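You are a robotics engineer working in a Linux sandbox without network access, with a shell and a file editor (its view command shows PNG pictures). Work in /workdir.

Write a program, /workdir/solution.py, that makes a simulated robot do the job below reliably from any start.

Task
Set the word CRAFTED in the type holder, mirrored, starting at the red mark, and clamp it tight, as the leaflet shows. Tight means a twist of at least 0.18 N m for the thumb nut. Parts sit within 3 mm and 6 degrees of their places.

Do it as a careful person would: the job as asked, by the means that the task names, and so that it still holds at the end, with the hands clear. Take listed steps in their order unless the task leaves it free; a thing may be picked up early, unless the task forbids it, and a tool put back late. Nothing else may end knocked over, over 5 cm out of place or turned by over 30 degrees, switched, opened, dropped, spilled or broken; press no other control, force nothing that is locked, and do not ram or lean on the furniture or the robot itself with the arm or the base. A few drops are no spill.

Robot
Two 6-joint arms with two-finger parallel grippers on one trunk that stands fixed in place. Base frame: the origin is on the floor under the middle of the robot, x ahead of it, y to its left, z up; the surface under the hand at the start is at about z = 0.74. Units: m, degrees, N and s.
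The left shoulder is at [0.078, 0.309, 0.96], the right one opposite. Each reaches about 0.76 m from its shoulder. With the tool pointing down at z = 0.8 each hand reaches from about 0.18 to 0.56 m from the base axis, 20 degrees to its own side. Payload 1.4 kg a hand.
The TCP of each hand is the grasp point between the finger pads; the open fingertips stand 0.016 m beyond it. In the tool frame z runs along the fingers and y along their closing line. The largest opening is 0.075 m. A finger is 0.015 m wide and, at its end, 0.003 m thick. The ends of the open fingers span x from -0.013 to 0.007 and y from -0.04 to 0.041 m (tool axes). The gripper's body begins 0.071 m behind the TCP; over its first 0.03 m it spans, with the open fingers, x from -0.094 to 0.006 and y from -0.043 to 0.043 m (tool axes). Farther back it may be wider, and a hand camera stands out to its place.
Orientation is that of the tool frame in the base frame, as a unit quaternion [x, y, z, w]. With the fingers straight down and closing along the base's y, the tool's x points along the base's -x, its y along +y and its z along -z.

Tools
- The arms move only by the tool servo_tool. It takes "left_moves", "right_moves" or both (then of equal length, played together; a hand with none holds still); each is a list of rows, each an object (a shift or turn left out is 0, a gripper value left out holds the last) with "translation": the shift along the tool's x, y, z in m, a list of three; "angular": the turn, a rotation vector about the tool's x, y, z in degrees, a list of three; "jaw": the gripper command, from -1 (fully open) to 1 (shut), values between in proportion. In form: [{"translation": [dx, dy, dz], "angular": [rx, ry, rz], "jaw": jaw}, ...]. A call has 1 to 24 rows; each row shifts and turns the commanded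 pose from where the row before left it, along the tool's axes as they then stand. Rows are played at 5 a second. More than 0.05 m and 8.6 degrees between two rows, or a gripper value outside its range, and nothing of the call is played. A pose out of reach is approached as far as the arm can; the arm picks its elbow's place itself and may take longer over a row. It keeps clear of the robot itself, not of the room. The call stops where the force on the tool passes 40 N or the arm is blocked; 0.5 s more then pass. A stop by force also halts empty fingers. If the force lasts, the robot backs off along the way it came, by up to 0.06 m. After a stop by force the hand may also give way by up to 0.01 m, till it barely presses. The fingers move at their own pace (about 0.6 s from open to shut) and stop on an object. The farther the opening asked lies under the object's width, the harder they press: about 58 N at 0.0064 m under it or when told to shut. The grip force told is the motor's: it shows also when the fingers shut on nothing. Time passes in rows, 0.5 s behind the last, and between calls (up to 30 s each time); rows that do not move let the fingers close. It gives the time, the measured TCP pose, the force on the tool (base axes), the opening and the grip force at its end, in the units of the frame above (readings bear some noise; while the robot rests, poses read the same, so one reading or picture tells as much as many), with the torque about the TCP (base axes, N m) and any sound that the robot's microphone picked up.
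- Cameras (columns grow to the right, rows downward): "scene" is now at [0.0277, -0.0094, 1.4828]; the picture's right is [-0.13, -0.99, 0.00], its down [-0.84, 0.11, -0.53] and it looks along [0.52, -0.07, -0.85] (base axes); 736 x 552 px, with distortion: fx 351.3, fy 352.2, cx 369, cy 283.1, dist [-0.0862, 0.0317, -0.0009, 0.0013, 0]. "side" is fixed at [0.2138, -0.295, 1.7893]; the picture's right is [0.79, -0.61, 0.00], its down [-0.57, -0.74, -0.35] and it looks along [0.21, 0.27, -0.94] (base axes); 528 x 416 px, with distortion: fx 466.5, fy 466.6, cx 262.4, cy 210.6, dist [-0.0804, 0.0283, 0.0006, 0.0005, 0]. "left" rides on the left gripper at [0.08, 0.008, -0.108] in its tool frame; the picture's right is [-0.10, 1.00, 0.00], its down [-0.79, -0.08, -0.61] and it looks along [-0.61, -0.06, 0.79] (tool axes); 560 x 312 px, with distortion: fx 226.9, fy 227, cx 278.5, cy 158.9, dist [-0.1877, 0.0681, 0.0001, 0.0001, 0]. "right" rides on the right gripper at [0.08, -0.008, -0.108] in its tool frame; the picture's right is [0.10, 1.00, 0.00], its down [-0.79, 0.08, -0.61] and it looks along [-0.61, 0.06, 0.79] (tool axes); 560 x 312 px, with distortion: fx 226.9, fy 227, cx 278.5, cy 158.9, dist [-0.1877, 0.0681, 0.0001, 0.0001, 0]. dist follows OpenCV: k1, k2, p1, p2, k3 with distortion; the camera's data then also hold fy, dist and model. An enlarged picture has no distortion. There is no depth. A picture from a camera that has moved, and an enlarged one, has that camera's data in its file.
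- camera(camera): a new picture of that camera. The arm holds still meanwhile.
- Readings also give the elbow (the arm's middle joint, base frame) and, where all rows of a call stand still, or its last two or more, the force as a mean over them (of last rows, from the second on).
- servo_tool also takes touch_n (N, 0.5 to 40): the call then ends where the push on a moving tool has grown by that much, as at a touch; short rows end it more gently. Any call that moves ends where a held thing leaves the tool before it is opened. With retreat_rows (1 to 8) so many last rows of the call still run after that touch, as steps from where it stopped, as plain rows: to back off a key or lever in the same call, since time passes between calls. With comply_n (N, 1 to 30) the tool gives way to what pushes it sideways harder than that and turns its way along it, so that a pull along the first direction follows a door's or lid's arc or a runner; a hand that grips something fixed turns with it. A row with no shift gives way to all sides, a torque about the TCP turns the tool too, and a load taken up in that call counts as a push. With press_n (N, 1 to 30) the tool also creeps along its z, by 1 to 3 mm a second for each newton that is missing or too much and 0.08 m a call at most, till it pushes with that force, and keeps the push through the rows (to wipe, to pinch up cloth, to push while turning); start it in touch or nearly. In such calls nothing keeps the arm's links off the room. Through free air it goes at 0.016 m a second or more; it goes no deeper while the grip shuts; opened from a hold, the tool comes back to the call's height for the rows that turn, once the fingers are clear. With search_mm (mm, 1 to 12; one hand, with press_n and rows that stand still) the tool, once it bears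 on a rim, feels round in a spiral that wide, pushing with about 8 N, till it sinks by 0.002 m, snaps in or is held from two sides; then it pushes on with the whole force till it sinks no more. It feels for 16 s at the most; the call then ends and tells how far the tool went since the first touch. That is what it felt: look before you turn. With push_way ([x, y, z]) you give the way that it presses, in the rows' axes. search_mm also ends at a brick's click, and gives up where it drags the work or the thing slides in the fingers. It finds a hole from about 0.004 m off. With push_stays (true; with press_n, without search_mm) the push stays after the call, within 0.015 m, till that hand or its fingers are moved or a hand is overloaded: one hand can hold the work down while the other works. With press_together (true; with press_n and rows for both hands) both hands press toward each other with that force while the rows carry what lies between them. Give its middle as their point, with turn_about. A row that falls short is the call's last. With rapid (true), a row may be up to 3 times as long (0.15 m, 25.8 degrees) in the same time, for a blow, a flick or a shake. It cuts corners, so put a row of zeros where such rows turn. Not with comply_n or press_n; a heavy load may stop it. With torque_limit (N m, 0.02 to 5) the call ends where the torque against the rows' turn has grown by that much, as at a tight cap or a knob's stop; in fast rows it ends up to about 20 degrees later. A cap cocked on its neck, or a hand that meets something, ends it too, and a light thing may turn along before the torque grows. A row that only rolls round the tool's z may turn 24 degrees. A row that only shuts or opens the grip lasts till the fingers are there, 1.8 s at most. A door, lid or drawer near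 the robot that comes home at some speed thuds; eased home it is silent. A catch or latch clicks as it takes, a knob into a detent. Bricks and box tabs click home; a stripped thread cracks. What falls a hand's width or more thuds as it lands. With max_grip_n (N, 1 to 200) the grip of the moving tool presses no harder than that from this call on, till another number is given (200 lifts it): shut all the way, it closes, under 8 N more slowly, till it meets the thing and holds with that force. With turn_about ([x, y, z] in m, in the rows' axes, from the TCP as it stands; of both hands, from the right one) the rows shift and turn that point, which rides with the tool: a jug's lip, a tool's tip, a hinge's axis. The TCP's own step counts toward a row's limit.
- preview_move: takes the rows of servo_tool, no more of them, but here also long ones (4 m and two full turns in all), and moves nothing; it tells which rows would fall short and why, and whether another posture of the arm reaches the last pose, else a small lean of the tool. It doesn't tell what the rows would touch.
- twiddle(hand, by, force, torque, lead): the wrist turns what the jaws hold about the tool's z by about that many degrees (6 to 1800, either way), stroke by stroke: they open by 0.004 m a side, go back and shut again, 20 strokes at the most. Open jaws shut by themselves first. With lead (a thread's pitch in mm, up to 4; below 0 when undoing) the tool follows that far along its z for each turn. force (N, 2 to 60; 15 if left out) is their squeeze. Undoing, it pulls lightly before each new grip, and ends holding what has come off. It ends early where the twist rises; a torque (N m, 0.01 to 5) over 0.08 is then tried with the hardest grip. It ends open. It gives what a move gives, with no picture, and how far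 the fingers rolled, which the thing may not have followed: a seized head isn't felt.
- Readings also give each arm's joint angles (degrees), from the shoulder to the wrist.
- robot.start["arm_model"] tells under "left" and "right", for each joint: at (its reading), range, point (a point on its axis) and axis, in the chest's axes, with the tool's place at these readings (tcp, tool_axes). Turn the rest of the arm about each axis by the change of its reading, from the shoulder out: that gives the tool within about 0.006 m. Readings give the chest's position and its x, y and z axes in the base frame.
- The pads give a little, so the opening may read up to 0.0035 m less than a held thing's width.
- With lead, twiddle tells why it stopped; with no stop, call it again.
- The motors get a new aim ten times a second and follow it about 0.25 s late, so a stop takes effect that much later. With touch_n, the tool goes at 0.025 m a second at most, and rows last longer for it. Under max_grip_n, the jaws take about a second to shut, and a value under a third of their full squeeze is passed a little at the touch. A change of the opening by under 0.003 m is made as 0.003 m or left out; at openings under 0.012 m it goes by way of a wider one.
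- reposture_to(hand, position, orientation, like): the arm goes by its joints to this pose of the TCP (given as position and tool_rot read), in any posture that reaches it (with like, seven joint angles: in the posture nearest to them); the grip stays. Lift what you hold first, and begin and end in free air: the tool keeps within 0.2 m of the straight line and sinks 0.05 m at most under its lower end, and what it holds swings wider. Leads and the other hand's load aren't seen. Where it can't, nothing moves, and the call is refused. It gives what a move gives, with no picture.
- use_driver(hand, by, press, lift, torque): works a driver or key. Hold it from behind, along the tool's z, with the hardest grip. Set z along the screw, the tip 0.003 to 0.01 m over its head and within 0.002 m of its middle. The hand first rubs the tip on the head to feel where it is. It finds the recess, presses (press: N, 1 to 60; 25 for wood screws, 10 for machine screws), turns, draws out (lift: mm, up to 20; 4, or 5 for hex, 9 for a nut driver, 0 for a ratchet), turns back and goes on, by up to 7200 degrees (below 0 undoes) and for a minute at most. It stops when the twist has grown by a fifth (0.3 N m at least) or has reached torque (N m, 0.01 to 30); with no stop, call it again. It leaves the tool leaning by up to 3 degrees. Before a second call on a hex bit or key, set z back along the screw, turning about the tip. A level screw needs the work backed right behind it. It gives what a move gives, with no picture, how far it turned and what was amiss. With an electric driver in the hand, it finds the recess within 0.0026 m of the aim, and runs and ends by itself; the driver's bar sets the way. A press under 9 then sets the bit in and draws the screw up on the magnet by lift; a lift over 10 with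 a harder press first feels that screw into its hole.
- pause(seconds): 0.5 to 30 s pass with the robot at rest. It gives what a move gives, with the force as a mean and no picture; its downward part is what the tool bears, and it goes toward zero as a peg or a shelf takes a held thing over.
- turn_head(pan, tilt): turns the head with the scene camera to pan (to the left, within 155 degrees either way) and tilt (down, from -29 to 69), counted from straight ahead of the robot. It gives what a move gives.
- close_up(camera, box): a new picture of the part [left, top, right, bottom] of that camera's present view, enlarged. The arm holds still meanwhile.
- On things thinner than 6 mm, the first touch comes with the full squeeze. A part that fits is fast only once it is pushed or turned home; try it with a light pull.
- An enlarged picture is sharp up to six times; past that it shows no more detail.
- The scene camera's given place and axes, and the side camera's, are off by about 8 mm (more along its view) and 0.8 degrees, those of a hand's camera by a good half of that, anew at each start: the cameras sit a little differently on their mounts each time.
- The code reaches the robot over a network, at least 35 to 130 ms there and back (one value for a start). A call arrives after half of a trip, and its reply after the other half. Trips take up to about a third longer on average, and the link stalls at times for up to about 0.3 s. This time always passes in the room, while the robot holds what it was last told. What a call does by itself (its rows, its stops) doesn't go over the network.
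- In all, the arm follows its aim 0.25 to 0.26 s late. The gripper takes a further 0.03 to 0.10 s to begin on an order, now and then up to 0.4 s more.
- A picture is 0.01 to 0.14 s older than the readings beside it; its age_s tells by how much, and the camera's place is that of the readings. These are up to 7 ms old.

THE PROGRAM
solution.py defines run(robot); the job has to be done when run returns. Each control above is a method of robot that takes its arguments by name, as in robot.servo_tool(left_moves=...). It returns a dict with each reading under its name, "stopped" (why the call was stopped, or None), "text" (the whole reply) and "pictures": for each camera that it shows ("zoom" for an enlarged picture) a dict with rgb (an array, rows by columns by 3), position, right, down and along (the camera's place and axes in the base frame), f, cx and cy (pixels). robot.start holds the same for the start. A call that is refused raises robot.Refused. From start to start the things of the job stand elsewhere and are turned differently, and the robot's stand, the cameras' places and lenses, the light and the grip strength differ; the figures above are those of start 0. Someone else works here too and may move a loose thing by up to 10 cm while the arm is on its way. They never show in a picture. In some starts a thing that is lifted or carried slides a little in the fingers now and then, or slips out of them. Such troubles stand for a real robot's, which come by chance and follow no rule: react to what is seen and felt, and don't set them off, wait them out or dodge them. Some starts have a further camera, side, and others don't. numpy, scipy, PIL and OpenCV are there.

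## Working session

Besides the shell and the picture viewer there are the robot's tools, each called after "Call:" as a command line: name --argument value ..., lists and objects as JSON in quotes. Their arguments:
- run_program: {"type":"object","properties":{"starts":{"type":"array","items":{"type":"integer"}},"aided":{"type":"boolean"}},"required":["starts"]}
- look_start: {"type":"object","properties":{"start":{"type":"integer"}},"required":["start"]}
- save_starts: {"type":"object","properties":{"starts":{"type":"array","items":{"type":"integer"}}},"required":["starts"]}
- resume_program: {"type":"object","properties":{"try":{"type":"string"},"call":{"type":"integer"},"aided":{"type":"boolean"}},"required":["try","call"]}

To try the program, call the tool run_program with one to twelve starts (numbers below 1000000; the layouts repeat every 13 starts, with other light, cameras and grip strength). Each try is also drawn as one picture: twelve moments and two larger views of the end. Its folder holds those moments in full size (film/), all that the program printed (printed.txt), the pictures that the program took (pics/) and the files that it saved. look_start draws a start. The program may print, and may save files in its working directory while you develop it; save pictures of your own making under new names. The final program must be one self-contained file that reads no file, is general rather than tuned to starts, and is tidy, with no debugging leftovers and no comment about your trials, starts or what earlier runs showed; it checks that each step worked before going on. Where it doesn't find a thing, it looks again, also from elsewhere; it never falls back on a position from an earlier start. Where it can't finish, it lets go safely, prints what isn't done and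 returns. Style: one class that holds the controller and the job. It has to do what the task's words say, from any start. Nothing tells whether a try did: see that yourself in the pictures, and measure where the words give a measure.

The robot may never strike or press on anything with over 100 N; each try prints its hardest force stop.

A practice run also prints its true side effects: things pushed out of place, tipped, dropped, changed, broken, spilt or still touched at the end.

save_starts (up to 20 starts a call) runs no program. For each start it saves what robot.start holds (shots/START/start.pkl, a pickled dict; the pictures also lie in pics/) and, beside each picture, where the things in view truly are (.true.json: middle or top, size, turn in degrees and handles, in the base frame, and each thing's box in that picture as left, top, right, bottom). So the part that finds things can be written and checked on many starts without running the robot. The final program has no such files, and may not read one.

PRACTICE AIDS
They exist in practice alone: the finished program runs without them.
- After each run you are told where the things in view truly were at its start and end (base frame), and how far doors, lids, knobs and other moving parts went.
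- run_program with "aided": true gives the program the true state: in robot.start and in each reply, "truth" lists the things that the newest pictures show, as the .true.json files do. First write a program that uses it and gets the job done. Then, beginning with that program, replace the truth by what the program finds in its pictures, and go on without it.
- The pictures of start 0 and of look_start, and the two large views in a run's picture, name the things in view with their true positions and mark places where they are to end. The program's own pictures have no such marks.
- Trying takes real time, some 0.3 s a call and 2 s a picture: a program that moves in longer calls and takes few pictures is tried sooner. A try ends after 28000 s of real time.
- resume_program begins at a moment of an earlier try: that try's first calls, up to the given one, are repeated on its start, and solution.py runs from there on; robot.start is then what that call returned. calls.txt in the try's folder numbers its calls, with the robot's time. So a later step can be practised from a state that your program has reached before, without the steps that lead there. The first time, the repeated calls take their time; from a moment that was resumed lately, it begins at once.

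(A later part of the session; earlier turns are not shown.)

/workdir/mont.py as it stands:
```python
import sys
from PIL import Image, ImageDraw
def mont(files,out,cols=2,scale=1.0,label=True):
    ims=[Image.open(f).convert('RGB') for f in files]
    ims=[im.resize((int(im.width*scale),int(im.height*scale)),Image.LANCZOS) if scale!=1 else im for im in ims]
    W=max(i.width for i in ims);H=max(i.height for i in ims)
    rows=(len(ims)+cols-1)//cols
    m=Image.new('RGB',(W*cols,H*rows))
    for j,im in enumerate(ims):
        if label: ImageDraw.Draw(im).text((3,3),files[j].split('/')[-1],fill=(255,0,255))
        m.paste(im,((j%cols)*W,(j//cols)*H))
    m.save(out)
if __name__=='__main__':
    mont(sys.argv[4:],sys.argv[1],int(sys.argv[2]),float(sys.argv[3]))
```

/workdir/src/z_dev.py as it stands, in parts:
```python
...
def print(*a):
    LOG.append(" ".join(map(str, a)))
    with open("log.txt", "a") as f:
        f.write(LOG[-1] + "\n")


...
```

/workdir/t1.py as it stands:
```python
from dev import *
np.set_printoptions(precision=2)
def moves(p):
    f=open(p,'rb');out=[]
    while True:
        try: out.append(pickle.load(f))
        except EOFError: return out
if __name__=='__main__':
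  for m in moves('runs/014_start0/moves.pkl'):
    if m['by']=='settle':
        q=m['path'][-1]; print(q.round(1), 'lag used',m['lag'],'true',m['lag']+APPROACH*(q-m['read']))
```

```bash
cd /workdir; for s in 13 18; do echo == $s; grep " heights\| twists\| stroke \| stud \|Looking\| opening" runs/026_start$s/log.txt | cut -c1-170; done; sed -n 895,901p runs/026_start18/calls.txt
```

```text
== 13
Looking again, as the plate can't be set the way it is held.
[454 t950] stud 1 0.24 34.7
[454 t950] stud -1 0.15 25.8
[478 t990] stud 1 0.78 31.8
[478 t990] stud -1 0.19 35.4
[532 t1140] stud 1 0.77 31.7
[532 t1140] stud -1 0.73 31.6
[604 t1338] heights [32.4, 31.9, 31.6, 31.1, 30.6, 30.0, 29.5, 28.9, 28.4, 27.9]
[631 t1362] twists 0.06 [0.02, 0.05, 0.03, 0.01, 0.02, 0.04, 0.06, 0.02, 0.04, 0.04, 0.05, 0.02, 0.04, 0.01, 0.04, 0.01, 0.02, 0.04, 0.08, 0.01, 0.01, 0.05, 0.02, -0.03, 
[635 t1370] stroke 0.08 27.4146
[662 t1395] twists 0.06 [-0.02, 0.03, 0.07, 0.0, 0.02, 0.04, 0.02, 0.02, 0.07, 0.04, 0.05, 0.03, 0.07, 0.07, 0.04, 0.04, 0.03, 0.05, 0.06, 0.05, 0.01, 0.09, 0.06, 0.03, -
[667 t1404] stroke 0.09 26.9259
[695 t1430] twists 0.06 [0.01, 0.03, 0.02, 0.03, 0.04, 0.02, 0.1, 0.04, 0.04, 0.03, 0.02, 0.04, 0.05, 0.08, 0.01, 0.08, 0.04, 0.05, 0.05, 0.04, -0.01, -0.01, 0.03, -0.02,
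[699 t1438] stroke 0.1 26.4961
[709 t1449] twists 0.06 [0.02, 0.01, 0.06, 0.12, 0.19, 0.21, 0.29, 0.41]
[713 t1454] stroke 0.41 26.3594
[718 t1463] stud 1 0.72 25.7
[718 t1463] stud -1 0.74 31.6
[771 t1644] heights [30.9, 30.6, 30.2, 29.7, 29.1, 29.1, 28.3, 28.0]
[794 t1669] twists 0.07 [0.04, 0.04, 0.08, 0.05, 0.02, 0.05, 0.03, 0.04, 0.03, 0.05, 0.04, 0.06, 0.07, 0.06, 0.03, 0.05, 0.04, 0.05, 0.03, 0.05, 0.02]
[804 t1700] stroke 0.08 27.5286
[827 t1722] twists 0.08 [0.04, 0.03, 0.01, 0.02, 0.02, 0.03, 0.05, 0.03, 0.02, 0.01, 0.0, 0.01, 0.05, 0.05, 0.03, 0.02, 0.02, 0.05, 0.04, 0.02, 0.02]
[831 t1730] stroke 0.05 27.1401
[855 t1752] twists 0.06 [0.04, 0.04, 0.03, 0.05, 0.02, 0.07, 0.1, 0.06, 0.06, 0.04, 0.06, 0.05, 0.06, 0.09, 0.06, 0.05, 0.02, 0.06, 0.04, 0.04, 0.05, 0.05]
[859 t1760] stroke 0.1 26.5589
[882 t1786] twists 0.06 [0.03, 0.02, 0.06, 0.04, 0.06, 0.09, 0.05, 0.06, 0.07, 0.07, 0.05, 0.06, 0.06, 0.04, 0.05, 0.07, 0.06, 0.03, 0.05, 0.05, 0.06]
[886 t1793] stroke 0.09 26.2615
[909 t1814] twists 0.09 [-0.03, 0.0, -0.02, 0.0, 0.01, 0.04, 0.04, 0.03, 0.04, 0.02, 0.07, 0.05, 0.0, 0.07, 0.03, 0.04, 0.03, 0.0, 0.03, 0.01, 0.03]
[913 t1822] stroke 0.07 25.7476
[936 t1844] twists 0.08 [0.0, 0.03, 0.04, 0.05, 0.05, 0.01, 0.09, 0.06, 0.07, 0.06, 0.04, 0.02, 0.03, 0.04, 0.04, 0.07, 0.05, 0.01, 0.02, 0.06, 0.0]
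[940 t1852] stroke 0.09 25.1194
[965 t1879] twists 0.06 [0.05, 0.06, 0.06, 0.09, 0.07, 0.04, 0.04, 0.07, 0.06, 0.09, 0.06, 0.04, 0.06, 0.08, 0.06, 0.05, 0.05, 0.07, 0.07, 0.05, 0.05, 0.02, 0.06]
[976 t1911] stroke 0.09 24.7598
Looking again, as the nut doesn't get tight.
[980 t1921] stud 1 0.69 25.7
[980 t1921] stud -1 0.69 25.7
[989 t1945] heights [24.7]
[1003 t1962] twists 0.12 [-0.05, -0.02, -0.02, 0.01, -0.01, -0.03, 0.03, 0.1, 0.11, 0.17, 0.26, 0.35]
[1014 t1997] stroke 0.35 24.7929
[1018 t2003] stud 1 0.69 25.7
[1018 t2003] stud -1 0.71 25.6
[1027 t2024] heights [26.1]
[1030 t2030] twists 0.06 [0.4]
[1034 t2033] stroke 0.4 26.154
[1039 t2042] stud 1 0.71 25.8
[1039 t2042] stud -1 0.7 25.6
== 18
Looking again, as the right arm doesn't reach that far.
Looking again, as the spacer doesn't go into the slot.
[619 t1429] stud 1 0.19 27.7
[619 t1429] stud -1 0.16 33.0
[648 t1493] stud 1 0.76 31.3
[648 t1493] stud -1 0.18 34.9
[676 t1569] stud 1 0.75 31.3
[676 t1569] stud -1 0.69 31.6
[753 t1847] heights [32.9, 32.6, 32.3, 31.9, 31.3, 30.8, 30.2, 29.6, 29.0, 28.4, 27.9]
[779 t1878] twists 0.08 [0.01, 0.03, 0.03, -0.01, 0.03, -0.03, 0.0, 0.02, 0.05, 0.02, 0.03, 0.0, 0.0, 0.02, 0.01, 0.02, 0.04, -0.01, 0.02, -0.02, 0.01, 0.05, 0.01, 0.0]
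[783 t1886] stroke 0.05 27.2703
[809 t1916] twists 0.06 [0.07, 0.0, -0.01, 0.0, 0.05, 0.02, 0.04, 0.07, 0.06, 0.04, 0.01, 0.05, 0.03, 0.04, 0.04, 0.0, 0.03, 0.05, 0.0, -0.02, 0.05, 0.01, 0.0, 0.01]
[813 t1924] stroke 0.07 26.737
[821 t1940] twists 0.09 [0.02, -0.04, 0.06, 0.2, 0.29, 0.34]
[825 t1945] stroke 0.34 26.7866
[830 t1959] stud 1 0.7 25.4
[830 t1959] stud -1 0.72 31.4
[897 t2206] heights [31.4, 31.2, 31.3, 30.8, 30.4, 29.8, 29.3, 28.4, 28.5, 28.0]
[899 t2212] opening 0.0
Looking again, as the grip on the nut is wrong.
[906 t2222] stud 1 0.68 25.4
[906 t2222] stud -1 0.67 27.5
[917 t2257] heights [27.5]
[940 t2280] twists 0.06 [0.04, 0.03, 0.07, 0.06, 0.06, 0.05, 0.02, 0.03, 0.04, 0.01, 0.05, 0.04, 0.05, 0.03, 0.02, 0.04, 0.01, 0.06, 0.07, 0.04, 0.0]
[944 t2288] stroke 0.07 27.2103
[968 t2312] twists 0.06 [0.02, 0.08, 0.03, 0.07, -0.02, 0.0, 0.04, 0.03, 0.04, 0.05, 0.02, 0.02, 0.05, 0.03, 0.05, 0.03, 0.09, 0.05, 0.05, 0.03, 0.02, 0.06]
[972 t2320] stroke 0.09 26.8241
[996 t2345] twists 0.06 [0.04, 0.11, 0.04, 0.09, 0.05, 0.04, 0.01, 0.02, 0.05, 0.02, 0.05, 0.01, 0.03, 0.01, 0.01, 0.03, 0.05, 0.06, 0.04, 0.07, 0.03, 0.02]
[1002 t2360] stroke 0.11 26.1686
[1025 t2383] twists 0.07 [0.04, 0.03, 0.02, 0.04, 0.02, 0.01, 0.02, 0.06, 0.05, 0.04, 0.01, 0.03, 0.04, 0.03, 0.01, 0.02, 0.03, 0.05, -0.01, 0.03, 0.03]
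[1029 t2391] stroke 0.06 25.7382
[1048 t2411] twists 0.06 [0.01, 0.02, 0.01, 0.02, 0.06, 0.05, 0.03, 0.03, 0.03, 0.05, 0.02, 0.05, 0.05, 0.1, 0.12, 0.19, 0.31]
[1052 t2418] stroke 0.31 25.4484
[1056 t2427] stud 1 0.7 25.4
[1056 t2427] stud -1 0.64 25.4
[1065 t2460] heights [26.7]
[1068 t2472] twists 0.08 [0.31]
[1072 t2475] stroke 0.31 26.8332
[1077 t2490] stud 1 0.67 25.3
[1077 t2490] stud -1 0.67 25.3
895 2198.9 s close_up
896 2205.7 s servo_tool
897 2205.8 s close_up
898 2209.7 s servo_tool
899 2211.9 s servo_tool
900 2212.7 s servo_tool
901 2214.8 s servo_tool
```

```bash
cd /workdir; ls runs/026_start18 | grep "v08[89]\|v090"; python3 mont.py /tmp/m.png 2 1.0 runs/026_start18/v0895_look_holder.jpg runs/026_start18/v0897_look_holder.jpg runs/026_start18/v0897_look_nut.jpg runs/026_start18/v0538_look_holder.jpg runs/026_start18/v0538_held_spacer.jpg runs/026_start18/v0547_look_holder.jpg; python3 t4.py 026_start18 0 0 | tail -3; cat t4.py
```

```text
v0882_look_holder.jpg
v0882_look_nut.jpg
v0885_look_holder.jpg
v0885_look_nut.jpg
v0890_look_holder.jpg
v0890_look_nut.jpg
v0895_look_holder.jpg
v0895_look_nut.jpg
v0897_look_holder.jpg
v0897_look_nut.jpg
v0906_survey.jpg
v0909_look_holder.jpg
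v0909_look_nut.jpg
591
from t1 import *
run=sys.argv[1]; ms=moves(f'runs/{run}/moves.pkl'); a,b=int(sys.argv[2]),int(sys.argv[3]); step=int(sys.argv[4]) if len(sys.argv)>4 else 1
print(len(ms))
for i,m in list(enumerate(ms))[a:b:step]:
    if len(sys.argv)>5 and m['by'] not in sys.argv[5:]: continue
    q=m['path'][-1]; base=np.array([0.06,0.3 if m['arm']=='left' else -0.3,0.96])
    print(i,m['arm'][0],m['by'][:8],len(m['path']),q.round(),'lag',m['lag'].round(1),'miss',(m['read']-q).round(1),(gap(fk(base,q),fk(base,m['read']))[:3]*1e3).round(1))
```

View /tmp/m.png

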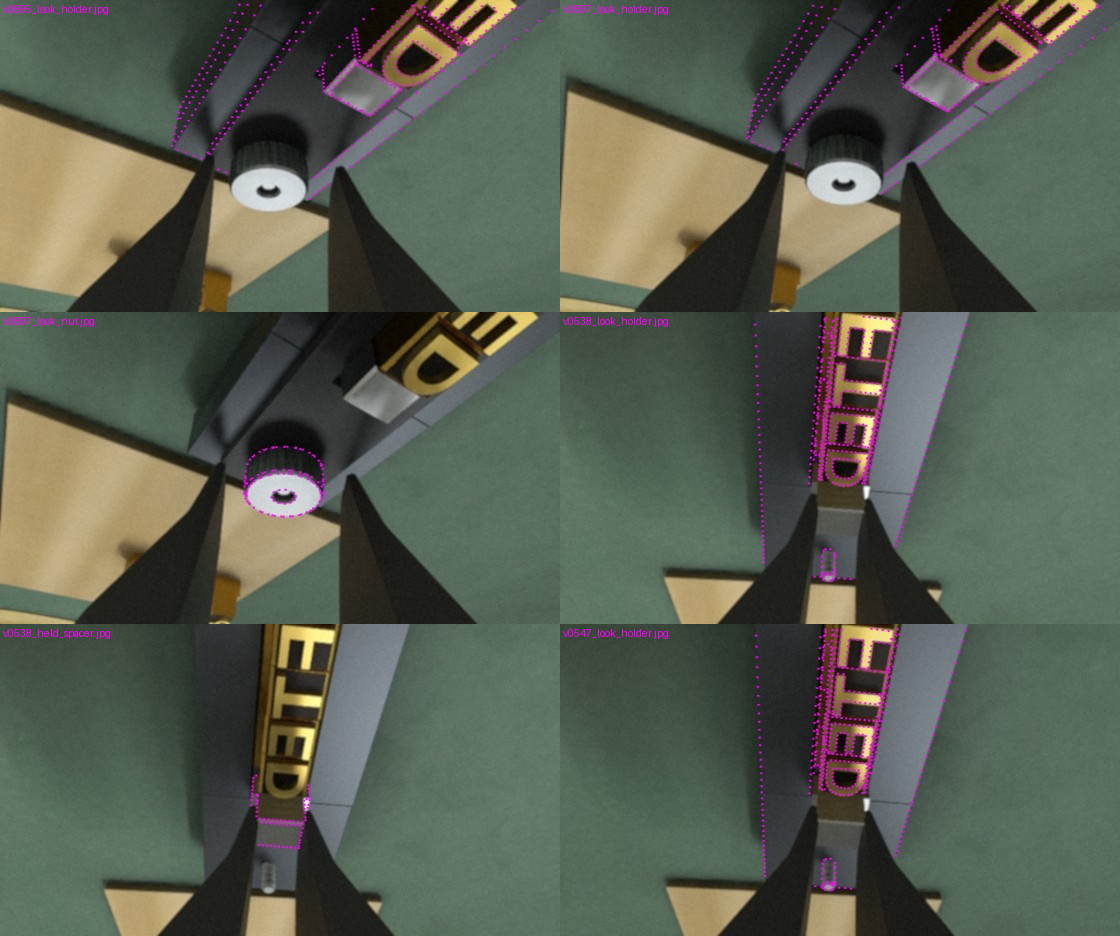

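```bash
cd /workdir; python3 t4.py 026_start18 385 440 | cut -c1-170
```

```text
591
385 r feel_str 1 [ 11.  43.  88.  36. -15.  59.] lag [0.3 1.7 0.1 1.  0.7 0.6] miss [ 0.3  0.2  0.4 -0.9  0.2 -1.4] [-0.5  2.  -2.6]
386 r feel_str 1 [ 11.  44.  88.  38. -16.  66.] lag [0.3 1.7 0.1 1.  0.7 0.6] miss [ 0.3  0.2  0.2 -0.5 -0.1 -0.5] [-0.5  1.9 -2.3]
387 r feel_str 1 [ 11.  44.  87.  40. -16.  73.] lag [0.3 1.7 0.1 1.  0.7 0.6] miss [ 0.3  0.2  0.3 -0.6  0.  -0.8] [-0.7  1.9 -2.4]
388 r feel_str 1 [ 11.  45.  86.  42. -17.  80.] lag [0.3 1.7 0.1 1.  0.7 0.6] miss [ 0.3  0.1  0.4 -0.6 -0.  -0.6] [-0.9  2.  -2.4]
389 r feel_str 1 [ 11.  45.  84.  44. -17.  88.] lag [0.3 1.7 0.1 1.  0.7 0.6] miss [ 0.3  0.1  0.4 -0.8 -0.1 -1.1] [-1.   2.1 -2.5]
390 r feel_str 1 [ 11.  46.  83.  47. -17.  95.] lag [0.3 1.7 0.1 1.  0.7 0.6] miss [ 0.3  0.1  0.5 -0.8 -0.1 -1.1] [-1.2  2.1 -2.6]
391 r wind_bac 24 [ 10.  45.  84.  45.  13. -86.] lag [0.3 1.7 0.1 1.  0.7 0.6] miss [ 0.   0.1  0.  -0.3 -0.2  1.4] [-0.1 -0.3 -0.5]
392 r feel_str 2 [ 10.  44.  86.  41.  13. -74.] lag [0.3 1.7 0.1 1.  0.7 0.6] miss [-0.1  0.7 -1.   0.7 -0.3 -1.4] [ 1.9 -1.2 -1.6]
393 r feel_str 1 [ 10.  44.  87.  39.  12. -66.] lag [0.3 1.7 0.1 1.  0.7 0.6] miss [-0.1  0.2 -0.8  0.6 -0.1 -1.2] [ 2.8 -0.9  1.4]
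394 r feel_str 1 [ 10.  43.  88.  36.  11. -59.] lag [0.3 1.7 0.1 1.  0.7 0.6] miss [-0.1  0.2 -0.8  0.5 -0.1 -1.3] [ 2.8 -1.   1.4]
395 r feel_str 1 [ 10.  43.  89.  34.  10. -52.] lag [0.3 1.7 0.1 1.  0.7 0.6] miss [ 0.3  0.2 -0.7  0.5 -0.1 -1.3] [2.3 1.8 1.6]
396 r feel_str 1 [ 10.  43.  90.  33.   9. -45.] lag [0.3 1.7 0.1 1.  0.7 0.6] miss [ 0.2  0.1 -0.6  0.4  0.  -1.2] [2.3 1.8 1.6]
397 r feel_str 1 [ 10.  42.  90.  31.   8. -38.] lag [0.3 1.7 0.1 1.  0.7 0.6] miss [ 0.3  0.5 -1.2  0.9 -0.1 -1.2] [2.8 2.2 1.2]
398 r feel_str 1 [ 10.  42.  91.  30.   6. -31.] lag [0.3 1.7 0.1 1.  0.7 0.6] miss [ 0.3  0.3 -0.9  0.5 -0.1 -1.3] [2.8 2.1 1.2]
399 r feel_str 1 [ 11.  42.  91.  28.   5. -24.] lag [0.3 1.7 0.1 1.  0.7 0.6] miss [ 0.3  0.3 -0.8  0.5 -0.1 -1.2] [2.5 2.  1.3]
400 r feel_str 1 [ 11.  42.  92.  28.   3. -17.] lag [0.3 1.7 0.1 1.  0.7 0.6] miss [ 0.3  0.1 -0.5  0.1 -0.  -1.3] [2.6 1.8 1.3]
401 r feel_str 1 [ 11.  41.  92.  27.   1. -10.] lag [0.3 1.7 0.1 1.  0.7 0.6] miss [ 0.3  0.2 -0.7  0.3 -0.1 -1.2] [2.6 1.9 1.6]
402 r feel_str 1 [11. 41. 92. 27. -1. -4.] lag [0.3 1.7 0.1 1.  0.7 0.6] miss [ 0.3  0.2 -0.7  0.2 -0.  -1.3] [2.8 1.8 1.6]
403 r feel_str 1 [11. 41. 92. 26. -2.  3.] lag [0.3 1.7 0.1 1.  0.7 0.6] miss [ 0.3  0.2 -0.7  0.2  0.  -1.5] [2.8 1.4 1.6]
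404 r feel_str 1 [11. 41. 92. 27. -4. 10.] lag [0.3 1.7 0.1 1.  0.7 0.6] miss [ 0.3  0.5 -0.6 -0.  -0.1 -1.5] [ 1.8  1.3 -1.1]
405 r feel_str 1 [11. 41. 92. 27. -6. 17.] lag [0.3 1.7 0.1 1.  0.7 0.6] miss [ 0.2  0.3 -0.2 -0.4  0.  -1.5] [ 1.6  1.2 -1.2]
406 r feel_str 1 [11. 42. 92. 28. -8. 24.] lag [0.3 1.7 0.1 1.  0.7 0.6] miss [ 0.2  0.2  0.  -0.7 -0.  -1.4] [ 1.5  1.1 -1.2]
407 r feel_str 1 [11. 42. 91. 29. -9. 31.] lag [0.3 1.7 0.1 1.  0.7 0.6] miss [ 0.2  0.1  0.3 -1.   0.  -1.6] [ 1.2  1.1 -1.4]
408 r feel_str 1 [ 11.  42.  91.  30. -11.  38.] lag [0.3 1.7 0.1 1.  0.7 0.6] miss [ 0.2  0.3 -0.  -0.6 -0.1 -1.3] [ 1.2  1.  -1.5]
409 r feel_str 1 [ 11.  42.  90.  32. -12.  45.] lag [0.3 1.7 0.1 1.  0.7 0.6] miss [ 0.2  0.3 -0.1 -0.5 -0.1 -1.2] [ 1.4  1.1 -1.3]
410 r feel_str 1 [ 11.  43.  89.  33. -14.  52.] lag [0.3 1.7 0.1 1.  0.7 0.6] miss [ 0.2  0.2 -0.  -0.6 -0.  -1.5] [ 1.2  0.9 -1.2]
411 r feel_str 1 [ 11.  43.  88.  35. -15.  59.] lag [0.3 1.7 0.1 1.  0.7 0.6] miss [ 0.2  0.2  0.  -0.7 -0.1 -1.4] [ 1.1  0.9 -1.3]
412 r feel_str 1 [ 11.  44.  88.  37. -16.  66.] lag [0.3 1.7 0.1 1.  0.7 0.6] miss [ 0.2  0.2 -0.  -0.6 -0.  -1.4] [ 0.9  0.9 -1.5]
413 r feel_str 1 [ 11.  44.  87.  40. -16.  73.] lag [0.3 1.7 0.1 1.  0.7 0.6] miss [ 0.1  0.2 -0.  -0.5 -0.1 -1.3] [ 0.5  0.7 -1.5]
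414 r feel_str 1 [ 11.  45.  86.  42. -17.  80.] lag [0.3 1.7 0.1 1.  0.7 0.6] miss [ 0.2  0.1  0.2 -0.6 -0.2 -0.9] [ 0.4  0.7 -1.6]
415 r feel_str 1 [ 11.  45.  84.  44. -17.  88.] lag [0.3 1.7 0.1 1.  0.7 0.6] miss [ 0.1  0.1  0.2 -0.6 -0.2 -1. ] [ 0.3  0.4 -1.4]
416 r feel_str 1 [ 11.  46.  83.  47. -17.  95.] lag [0.3 1.7 0.1 1.  0.7 0.6] miss [ 0.1  0.2 -0.  -0.3 -0.3 -1.1] [-0.   0.3 -1.5]
417 r wind_bac 24 [ 10.  45.  84.  45.  13. -86.] lag [0.3 1.7 0.1 1.  0.7 0.6] miss [ 0.2  0.1 -0.2 -0.4 -0.1  1.6] [1.1 1.2 0.4]
418 r feel_str 2 [ 10.  45.  86.  41.  13. -74.] lag [0.3 1.7 0.1 1.  0.7 0.6] miss [ 0.1  0.6 -1.2  0.9 -0.3 -1.2] [ 2.9 -0.3  0.4]
419 r feel_str 1 [ 10.  44.  87.  39.  12. -67.] lag [0.3 1.7 0.1 1.  0.7 0.6] miss [ 0.   0.6 -1.3  1.1 -0.1 -1.3] [3.  0.1 0.8]
420 r feel_str 1 [ 10.  44.  88.  36.  11. -59.] lag [0.3 1.7 0.1 1.  0.7 0.6] miss [ 0.   0.5 -1.1  0.8  0.  -1.5] [3.  0.2 0.8]
421 r feel_str 1 [ 10.  43.  89.  34.  10. -52.] lag [0.3 1.7 0.1 1.  0.7 0.6] miss [ 0.3  0.3 -0.7  0.3  0.1 -1.6] [2.8 2.6 1.1]
422 r feel_str 1 [ 10.  43.  90.  33.   9. -45.] lag [0.3 1.7 0.1 1.  0.7 0.6] miss [ 0.3  0.3 -0.7  0.3 -0.  -1.2] [2.8 2.7 0.9]
423 r feel_str 1 [ 10.  43.  90.  32.   9. -42.] lag [0.3 1.7 0.1 1.  0.7 0.6] miss [ 0.3  0.4 -1.   0.6  0.1 -2.1] [3.  2.4 0.9]
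424 r feel_str 1 [ 10.  42.  90.  31.   8. -39.] lag [0.3 1.7 0.1 1.  0.7 0.6] miss [ 0.3  0.4 -1.   0.8  0.2 -2.8] [3.2 1.7 1. ]
425 r wind_bac 6 [ 10.  46.  84.  45.  13. -86.] lag [0.3 1.7 0.1 1.  0.7 0.6] miss [-0.  -0.3  0.5 -0.5 -0.2  1.4] [-0.9 -0.8  0.1]
426 r travel 15 [-40.  -5. 105.  73.   0.   0.] lag [0.3 1.7 0.1 1.  0.7 0.6] miss [ 0.  -1.2 -0.6  0.  -0.2 -1. ] [ 0.5 -1.9  6.9]
427 r travel 18 [ 29.  64.  45.  64.  18. -83.] lag [0.3 1.7 0.1 1.  0.7 0.6] miss [ 0.3  0.7 -1.5 -1.5 -0.1  0.4] [8.7 7.9 2. ]
428 r settle 15 [ 29.  64.  45.  64.  18. -83.] lag [0.3 1.7 0.1 1.  0.7 0.6] miss [-0.  -0.1 -0.3  0.  -0.1 -0. ] [1.5 0.3 2.2]
429 r settle 14 [ 30.  66.  44.  63.  18. -82.] lag [0.3 1.7 0.2 1.1 0.8 0.6] miss [ 0.1 -0.1  0.3 -0.1 -0.1  0.1] [-1.3  0.3 -1. ]
430 r wind_bac 1 [ 30.  66.  44.  63.  18. -82.] lag [0.3 1.7 0.1 1.  0.8 0.5] miss [ 0.1 -0.1  0.5 -0.3 -0.   0. ] [-1.   0.4 -1.1]
431 r run_down 22 [ 34.  66.  43.  63. -22.  86.] lag [0.3 1.7 0.1 1.  0.8 0.5] miss [ 0.2 -0.2  0.5 -0.5  0.1 -2.3] [-2.1  0.5 -0.5]
432 r wind_bac 22 [ 30.  66.  43.  63.  18. -82.] lag [0.3 1.7 0.1 1.  0.8 0.5] miss [ 0.1  0.2 -0.  -1.  -0.3  1.6] [ 1.9  1.5 -1.8]
433 r settle 16 [ 30.  67.  42.  64.  18. -82.] lag [0.3 1.7 0.1 1.  0.8 0.5] miss [ 0.1  0.6 -0.8  0.5 -0.1 -0.2] [-0.   0.8 -1.4]
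434 r run_down 22 [ 34.  67.  42.  64. -22.  86.] lag [0.4 1.6 0.3 1.2 0.9 0.6] miss [ 0.2 -0.3  0.7 -0.5 -0.  -2.1] [-2.3 -0.1 -0.5]
435 r wind_bac 22 [ 30.  67.  42.  64.  18. -83.] lag [0.4 1.6 0.3 1.2 0.9 0.6] miss [ 0.1 -0.6  1.3 -1.6 -0.3  1.6] [ 1.1  1.2 -0.3]
436 r run_down 22 [ 34.  67.  41.  64. -22.  86.] lag [0.4 1.6 0.3 1.2 0.9 0.6] miss [ 0.2  0.4 -1.2  1.3 -0.  -1. ] [-2.5  0.   1.8]
437 r wind_bac 22 [ 30.  67.  41.  64.  18. -82.] lag [0.4 1.6 0.3 1.2 0.9 0.6] miss [-0.  -0.6  1.3 -1.6 -0.2  1.6] [ 1.6 -0.  -0.6]
438 r run_down 22 [ 34.  67.  41.  64. -22.  86.] lag [0.4 1.6 0.3 1.2 0.9 0.6] miss [ 0.2 -0.1 -1.   0.8  0.3 -2.4] [-1.5  1.8  5.2]
439 r wind_bac 22 [ 30.  67.  41.  64.  18. -82.] lag [0.4 1.6 0.3 1.2 0.9 0.6] miss [ 0.  -0.2  1.3 -1.2 -0.3  1.6] [-1.2 -1.3 -4.2]
```

```bash
cd /workdir; python3 t4.py 026_start18 440 475 | cut -c1-170; cat runs/026_start18/printed.txt | head -40
```

```text
591
440 r run_down 22 [ 34.  68.  41.  64. -22.  86.] lag [0.4 1.6 0.3 1.2 0.9 0.6] miss [ 0.3 -1.4  1.6 -0.6  0.  -1.6] [-3.3  0.8  4.9]
441 r wind_bac 22 [ 30.  67.  41.  64.  18. -82.] lag [0.4 1.6 0.3 1.2 0.9 0.6] miss [ 0.1  0.3  0.1  0.1 -0.3  0.8] [-2.1 -1.5 -3.9]
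442 r settle 15 [ 30.  67.  41.  64.  18. -82.] lag [0.4 1.6 0.3 1.2 0.9 0.6] miss [ 0.  -1.   1.3 -1.1 -0.   0.3] [1.  0.9 3.5]
443 r settle 15 [ 30.  68.  41.  65.  18. -82.] lag [ 0.4  1.9 -0.1  0.8  0.9  0.5] miss [-0.  -0.   0.7 -0.4 -0.   0.1] [-0.9 -1.1 -2.8]
444 r settle 16 [ 30.  68.  41.  64.  17. -83.] lag [ 0.4  1.9 -0.3  0.7  0.9  0.5] miss [ 0.  -0.1 -0.  -0.1 -0.1 -0. ] [1.  0.2 0.8]
445 r run_down 22 [ 35.  68.  40.  65. -22.  86.] lag [ 0.4  1.9 -0.3  0.6  0.9  0.5] miss [ 0.  -0.   0.3 -0.4  0.6 -2.1] [-1.9  1.3 -1.2]
446 r wind_bac 22 [ 30.  68.  40.  65.  18. -83.] lag [ 0.4  1.9 -0.3  0.6  0.9  0.5] miss [-0.  -0.5  1.6 -1.9 -0.   1.6] [ 0.7  0.5 -2.3]
447 r settle 16 [ 30.  68.  40.  65.  17. -83.] lag [ 0.4  1.9 -0.3  0.6  0.9  0.5] miss [ 0.   0.1  0.4 -0.  -0.1  0.1] [-1.8 -0.9 -2.8]
448 r run_down 22 [ 34.  68.  41.  64. -22.  86.] lag [ 0.4  1.9 -0.4  0.6  0.9  0.5] miss [ 0.2 -0.  -0.6  0.3  0.2 -2.3] [-1.4  2.   3.1]
449 r wind_bac 22 [ 30.  68.  40.  65.  18. -83.] lag [ 0.4  1.9 -0.4  0.6  0.9  0.5] miss [ 0.1 -0.2  1.  -1.5 -0.3  1.7] [ 0.8  1.  -2.5]
450 r settle 16 [ 30.  68.  40.  64.  18. -83.] lag [ 0.4  1.9 -0.4  0.6  0.9  0.5] miss [-0.1  0.2  0.8 -0.2  0.1 -0. ] [-2.7 -2.3 -5.8]
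451 r settle 15 [ 30.  68.  40.  64.  18. -83.] lag [ 0.4  1.8 -0.7  0.6  0.9  0.5] miss [ 0.   0.2  0.1  0.1 -0.1 -0. ] [-1.3 -1.  -2.6]
452 r run_down 22 [ 34.  67.  42.  63. -22.  86.] lag [ 0.4  1.8 -0.7  0.6  1.   0.5] miss [ 0.2 -0.  -0.3  0.3  0.2 -2.2] [-2.3  1.2  1.5]
453 r wind_bac 22 [ 30.  67.  42.  64.  18. -83.] lag [ 0.4  1.8 -0.7  0.6  1.   0.5] miss [-0.   0.2  0.2 -0.3  0.2  0.3] [-0.6  0.3 -2.5]
454 r run_down 22 [ 35.  68.  41.  64. -22.  86.] lag [ 0.4  1.8 -0.7  0.6  1.   0.5] miss [ 0.2  0.1 -0.7  0.1  0.  -2.1] [0.2 2.3 2.9]
455 r wind_bac 22 [ 30.  68.  41.  64.  18. -83.] lag [ 0.4  1.8 -0.7  0.6  1.   0.5] miss [-0.  -0.4  1.2 -1.6 -0.   1.5] [ 1.1  0.3 -1.3]
456 r settle 16 [ 30.  68.  41.  64.  18. -83.] lag [ 0.4  1.8 -0.7  0.6  1.   0.5] miss [-0.1  0.4 -0.   0.2  0.3 -0.1] [-1.5 -1.1 -3.8]
457 r feel_str 2 [ 30.  64.  49.  56.  17. -70.] lag [ 0.3  1.6 -0.7  0.7  0.9  0.5] miss [ 0.3 -0.1 -1.6  1.  -0.4 -1.1] [3.  3.8 8.5]
458 r let_go 6 [ 31.  60.  48.  58.  16. -70.] lag [ 0.3  1.6 -0.7  0.7  0.9  0.5] miss [-0.1  0.3 -0.1  0.4  0.1 -0.1] [-1.4 -1.6 -2.4]
459 r travel 18 [-40.  -5. 105.  73.   0.   0.] lag [ 0.3  1.6 -0.7  0.7  0.9  0.5] miss [ 0.3 -0.7 -2.2  0.7 -0.5 -0.5] [ 3.4 -3.9 12. ]
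460 r travel 18 [ 30.  63.  46.  61.  17. -77.] lag [ 0.3  1.6 -0.7  0.7  0.9  0.5] miss [ 0.7  0.4 -1.2 -1.  -0.1  0.6] [3.8 9.2 2.8]
461 r settle 15 [ 30.  63.  46.  61.  17. -77.] lag [ 0.3  1.6 -0.7  0.7  0.9  0.5] miss [-0.1 -0.4  0.4 -0.2  0.1 -0.1] [ 0.3 -0.1  2. ]
462 r settle 14 [ 30.  65.  47.  59.  18. -77.] lag [ 0.3  1.8 -0.9  0.6  0.8  0.5] miss [ 0.  -0.6 -0.7 -0.1  0.1  0.1] [4.3 2.9 9. ]
463 r settle 15 [ 30.  65.  47.  59.  18. -77.] lag [ 0.3  2.  -0.6  0.6  0.8  0.5] miss [ 0.   0.5 -0.1  0.6 -0.1 -0.1] [-3.1 -1.8 -4.2]
464 r wind_bac 1 [ 30.  65.  47.  59.  18. -77.] lag [ 0.3  1.8 -0.6  0.8  0.8  0.5] miss [ 0.   0.6 -0.7  0.4 -0.1 -0. ] [-0.3 -0.3 -2.7]
465 r settle 16 [ 30.  65.  47.  59.  18. -77.] lag [ 0.3  1.8 -0.6  0.8  0.8  0.5] miss [-0.  -0.2 -0.3  0.  -0.1 -0. ] [1.9 0.5 3. ]
466 r settle 15 [ 30.  65.  47.  59.  18. -78.] lag [ 0.3  1.9 -0.5  0.8  0.8  0.5] miss [ 0.1 -0.2  0.1 -0.1 -0.1  0.1] [0.7 0.8 1.8]
467 r feel_str 2 [ 30.  61.  53.  52.  17. -65.] lag [ 0.3  1.9 -0.5  0.7  0.9  0.5] miss [ 0.2  0.5 -1.4  1.4 -0.3 -1.5] [0.3 1.2 1.8]
468 r feel_str 1 [ 30.  60.  57.  48.  15. -57.] lag [ 0.3  1.9 -0.5  0.7  0.9  0.5] miss [ 0.2  0.8 -2.   2.1  0.  -1.6] [-0.6  1.2  1.3]
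469 r feel_str 1 [ 31.  59.  59.  44.  14. -50.] lag [ 0.3  1.9 -0.5  0.7  0.9  0.5] miss [ 0.2  0.5 -1.5  1.7  0.1 -1.8] [-0.9  1.2  1.3]
470 r feel_str 1 [ 31.  57.  62.  41.  12. -43.] lag [ 0.3  1.9 -0.5  0.7  0.9  0.5] miss [ 0.3  0.8 -2.   2.2 -0.1 -1.6] [-0.8  1.   1.3]
471 r feel_str 1 [ 31.  56.  64.  39.  11. -36.] lag [ 0.3  1.9 -0.5  0.7  0.9  0.5] miss [ 0.2  0.  -0.4  0.8  0.2 -1.3] [-1.3  1.1  1.3]
472 r feel_str 1 [ 31.  56.  65.  36.   8. -29.] lag [ 0.3  1.9 -0.5  0.7  0.9  0.5] miss [ 0.2  0.5 -1.5  1.8  0.2 -1.7] [-1.3  1.2  1.2]
473 r feel_str 1 [ 31.  55.  66.  35.   6. -22.] lag [ 0.3  1.9 -0.5  0.7  0.9  0.5] miss [ 0.2  0.6 -1.6  1.8  0.2 -1.6] [-1.   1.   1.1]
474 r feel_str 1 [ 32.  55.  67.  33.   4. -15.] lag [ 0.3  1.9 -0.5  0.7  0.9  0.5] miss [ 0.2  0.5 -1.4  1.6  0.3 -1.3] [-1.   1.   1.2]
cpu 478; setbacks 3: the right arm doesn't reach that far x1; the spacer doesn't go into the slot x1; the grip on the nut is wrong x1 []
```

```bash
cd /workdir; ls -d runs/02* | tr '\n' ' '; echo; grep -l "" runs/0[12]*/log.txt | wc -l; for f in runs/01[5-9]*/log.txt runs/02*/log.txt; do grep -v "EXTRA close_up" $f | grep -B4 "STOP.*left the tool\|slipped out\|SOUND" | grep "advance\|STOP\|slipped\|SOUND" | cut -c1-130 | sed "s|^|$(dirname $f | cut -d/ -f2) |"; done
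```

```text
runs/020_start0 runs/021_start0 runs/021_start2 runs/022_start2 runs/023_start2 runs/024_start3 runs/025_start1 runs/025_start10 runs/025_start11 runs/025_start12 runs/025_start2 runs/025_start3 runs/025_start4 runs/025_start5 runs/025_start6 runs/025_start7 runs/025_start8 runs/025_start9 runs/026_start13 runs/026_start14 runs/026_start15 runs/026_start16 runs/026_start17 runs/026_start18 runs/026_start19 runs/026_start20 runs/026_start21 runs/026_start23 
22
025_start4 [108 t184] advance R upright right direct [50.0, 35.0, 106.0, 33.0, 15.0, -83.0]
025_start4 [116 t201] STOP servo_tool stopped in row 5 (right hand): the held thing left the tool; the commanded pose is now the measured one
025_start4 [369 t730] advance E upright right direct [50.0, 61.0, 60.0, 30.0, 4.0, -5.0]
025_start4 [381 t759] STOP servo_tool stopped in row 5 (right hand): the held thing left the tool; the commanded pose is now the measured one
025_start5 [304 t539] advance brass side left [0.3  0.16] [-9.0, 31.0, 142.0, -38.0, -29.0, 25.0]
025_start5 [321 t586] STOP servo_tool stopped in row 14 (left hand): the held thing left the tool; the commanded pose is now the measured one
025_start5 [458 t874] advance D upright right direct [53.0, 47.0, 85.0, 44.0, -12.0, 101.0]
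025_start5 [469 t900] STOP servo_tool stopped in row 5 (right hand): the held thing left the tool; the commanded pose is now the measured one
026_start21 [82 t140] advance brass side left (array([0.36, 0.09]), -77) [-3.0, 70.0, 47.0, 32.0, 6.0, -8.0]
026_start21 [103 t206] STOP servo_tool stopped in row 5 (left hand): the held thing left the tool; the commanded pose is now the measured onegrep: runs/01[5-9]*/log.txt: No such file or directory
```

```bash
cd /workdir; for f in runs/02[456]*/log.txt; do grep " held .* ok\| held .*FAIL" $f | awk -v f=$(dirname $f | cut -d/ -f2) '{print f, $0}' | cut -c1-120; done | python3 -c "
import sys,re
for l in sys.stdin:
    v=[float(x) for x in re.findall(r'-?\d+\.?\d*',l.split('[')[-1])]
    if len(v)==6 and (max(map(abs,v[:3]))>4 or max(map(abs,v[3:]))>8 or 'FAIL' in l): print(l.rstrip())
"
```

```text
025_start4 [487 t1023] held brass ok 0.65 [-4.2 -0.1  5.7  0.4 -1.  -0.3]
025_start5 [379 t706] held brass ok 0.73 [-3.4 -0.2  4.6  0.6 -1.1  1.4]
025_start8 [136 t268] held brass ok 0.75 [-3.5 -0.1  4.2  0.5 -1.1  0.1]
026_start15 [181 t360] held brass ok 0.72 [ 1.5 -0.2 -4.6  0.5 -2.   0.8]
026_start18 [439 t920] held spacer ok 0.76 [ 3.9 -0.4 -3.2 -0.2 10.5 -1.5]
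```

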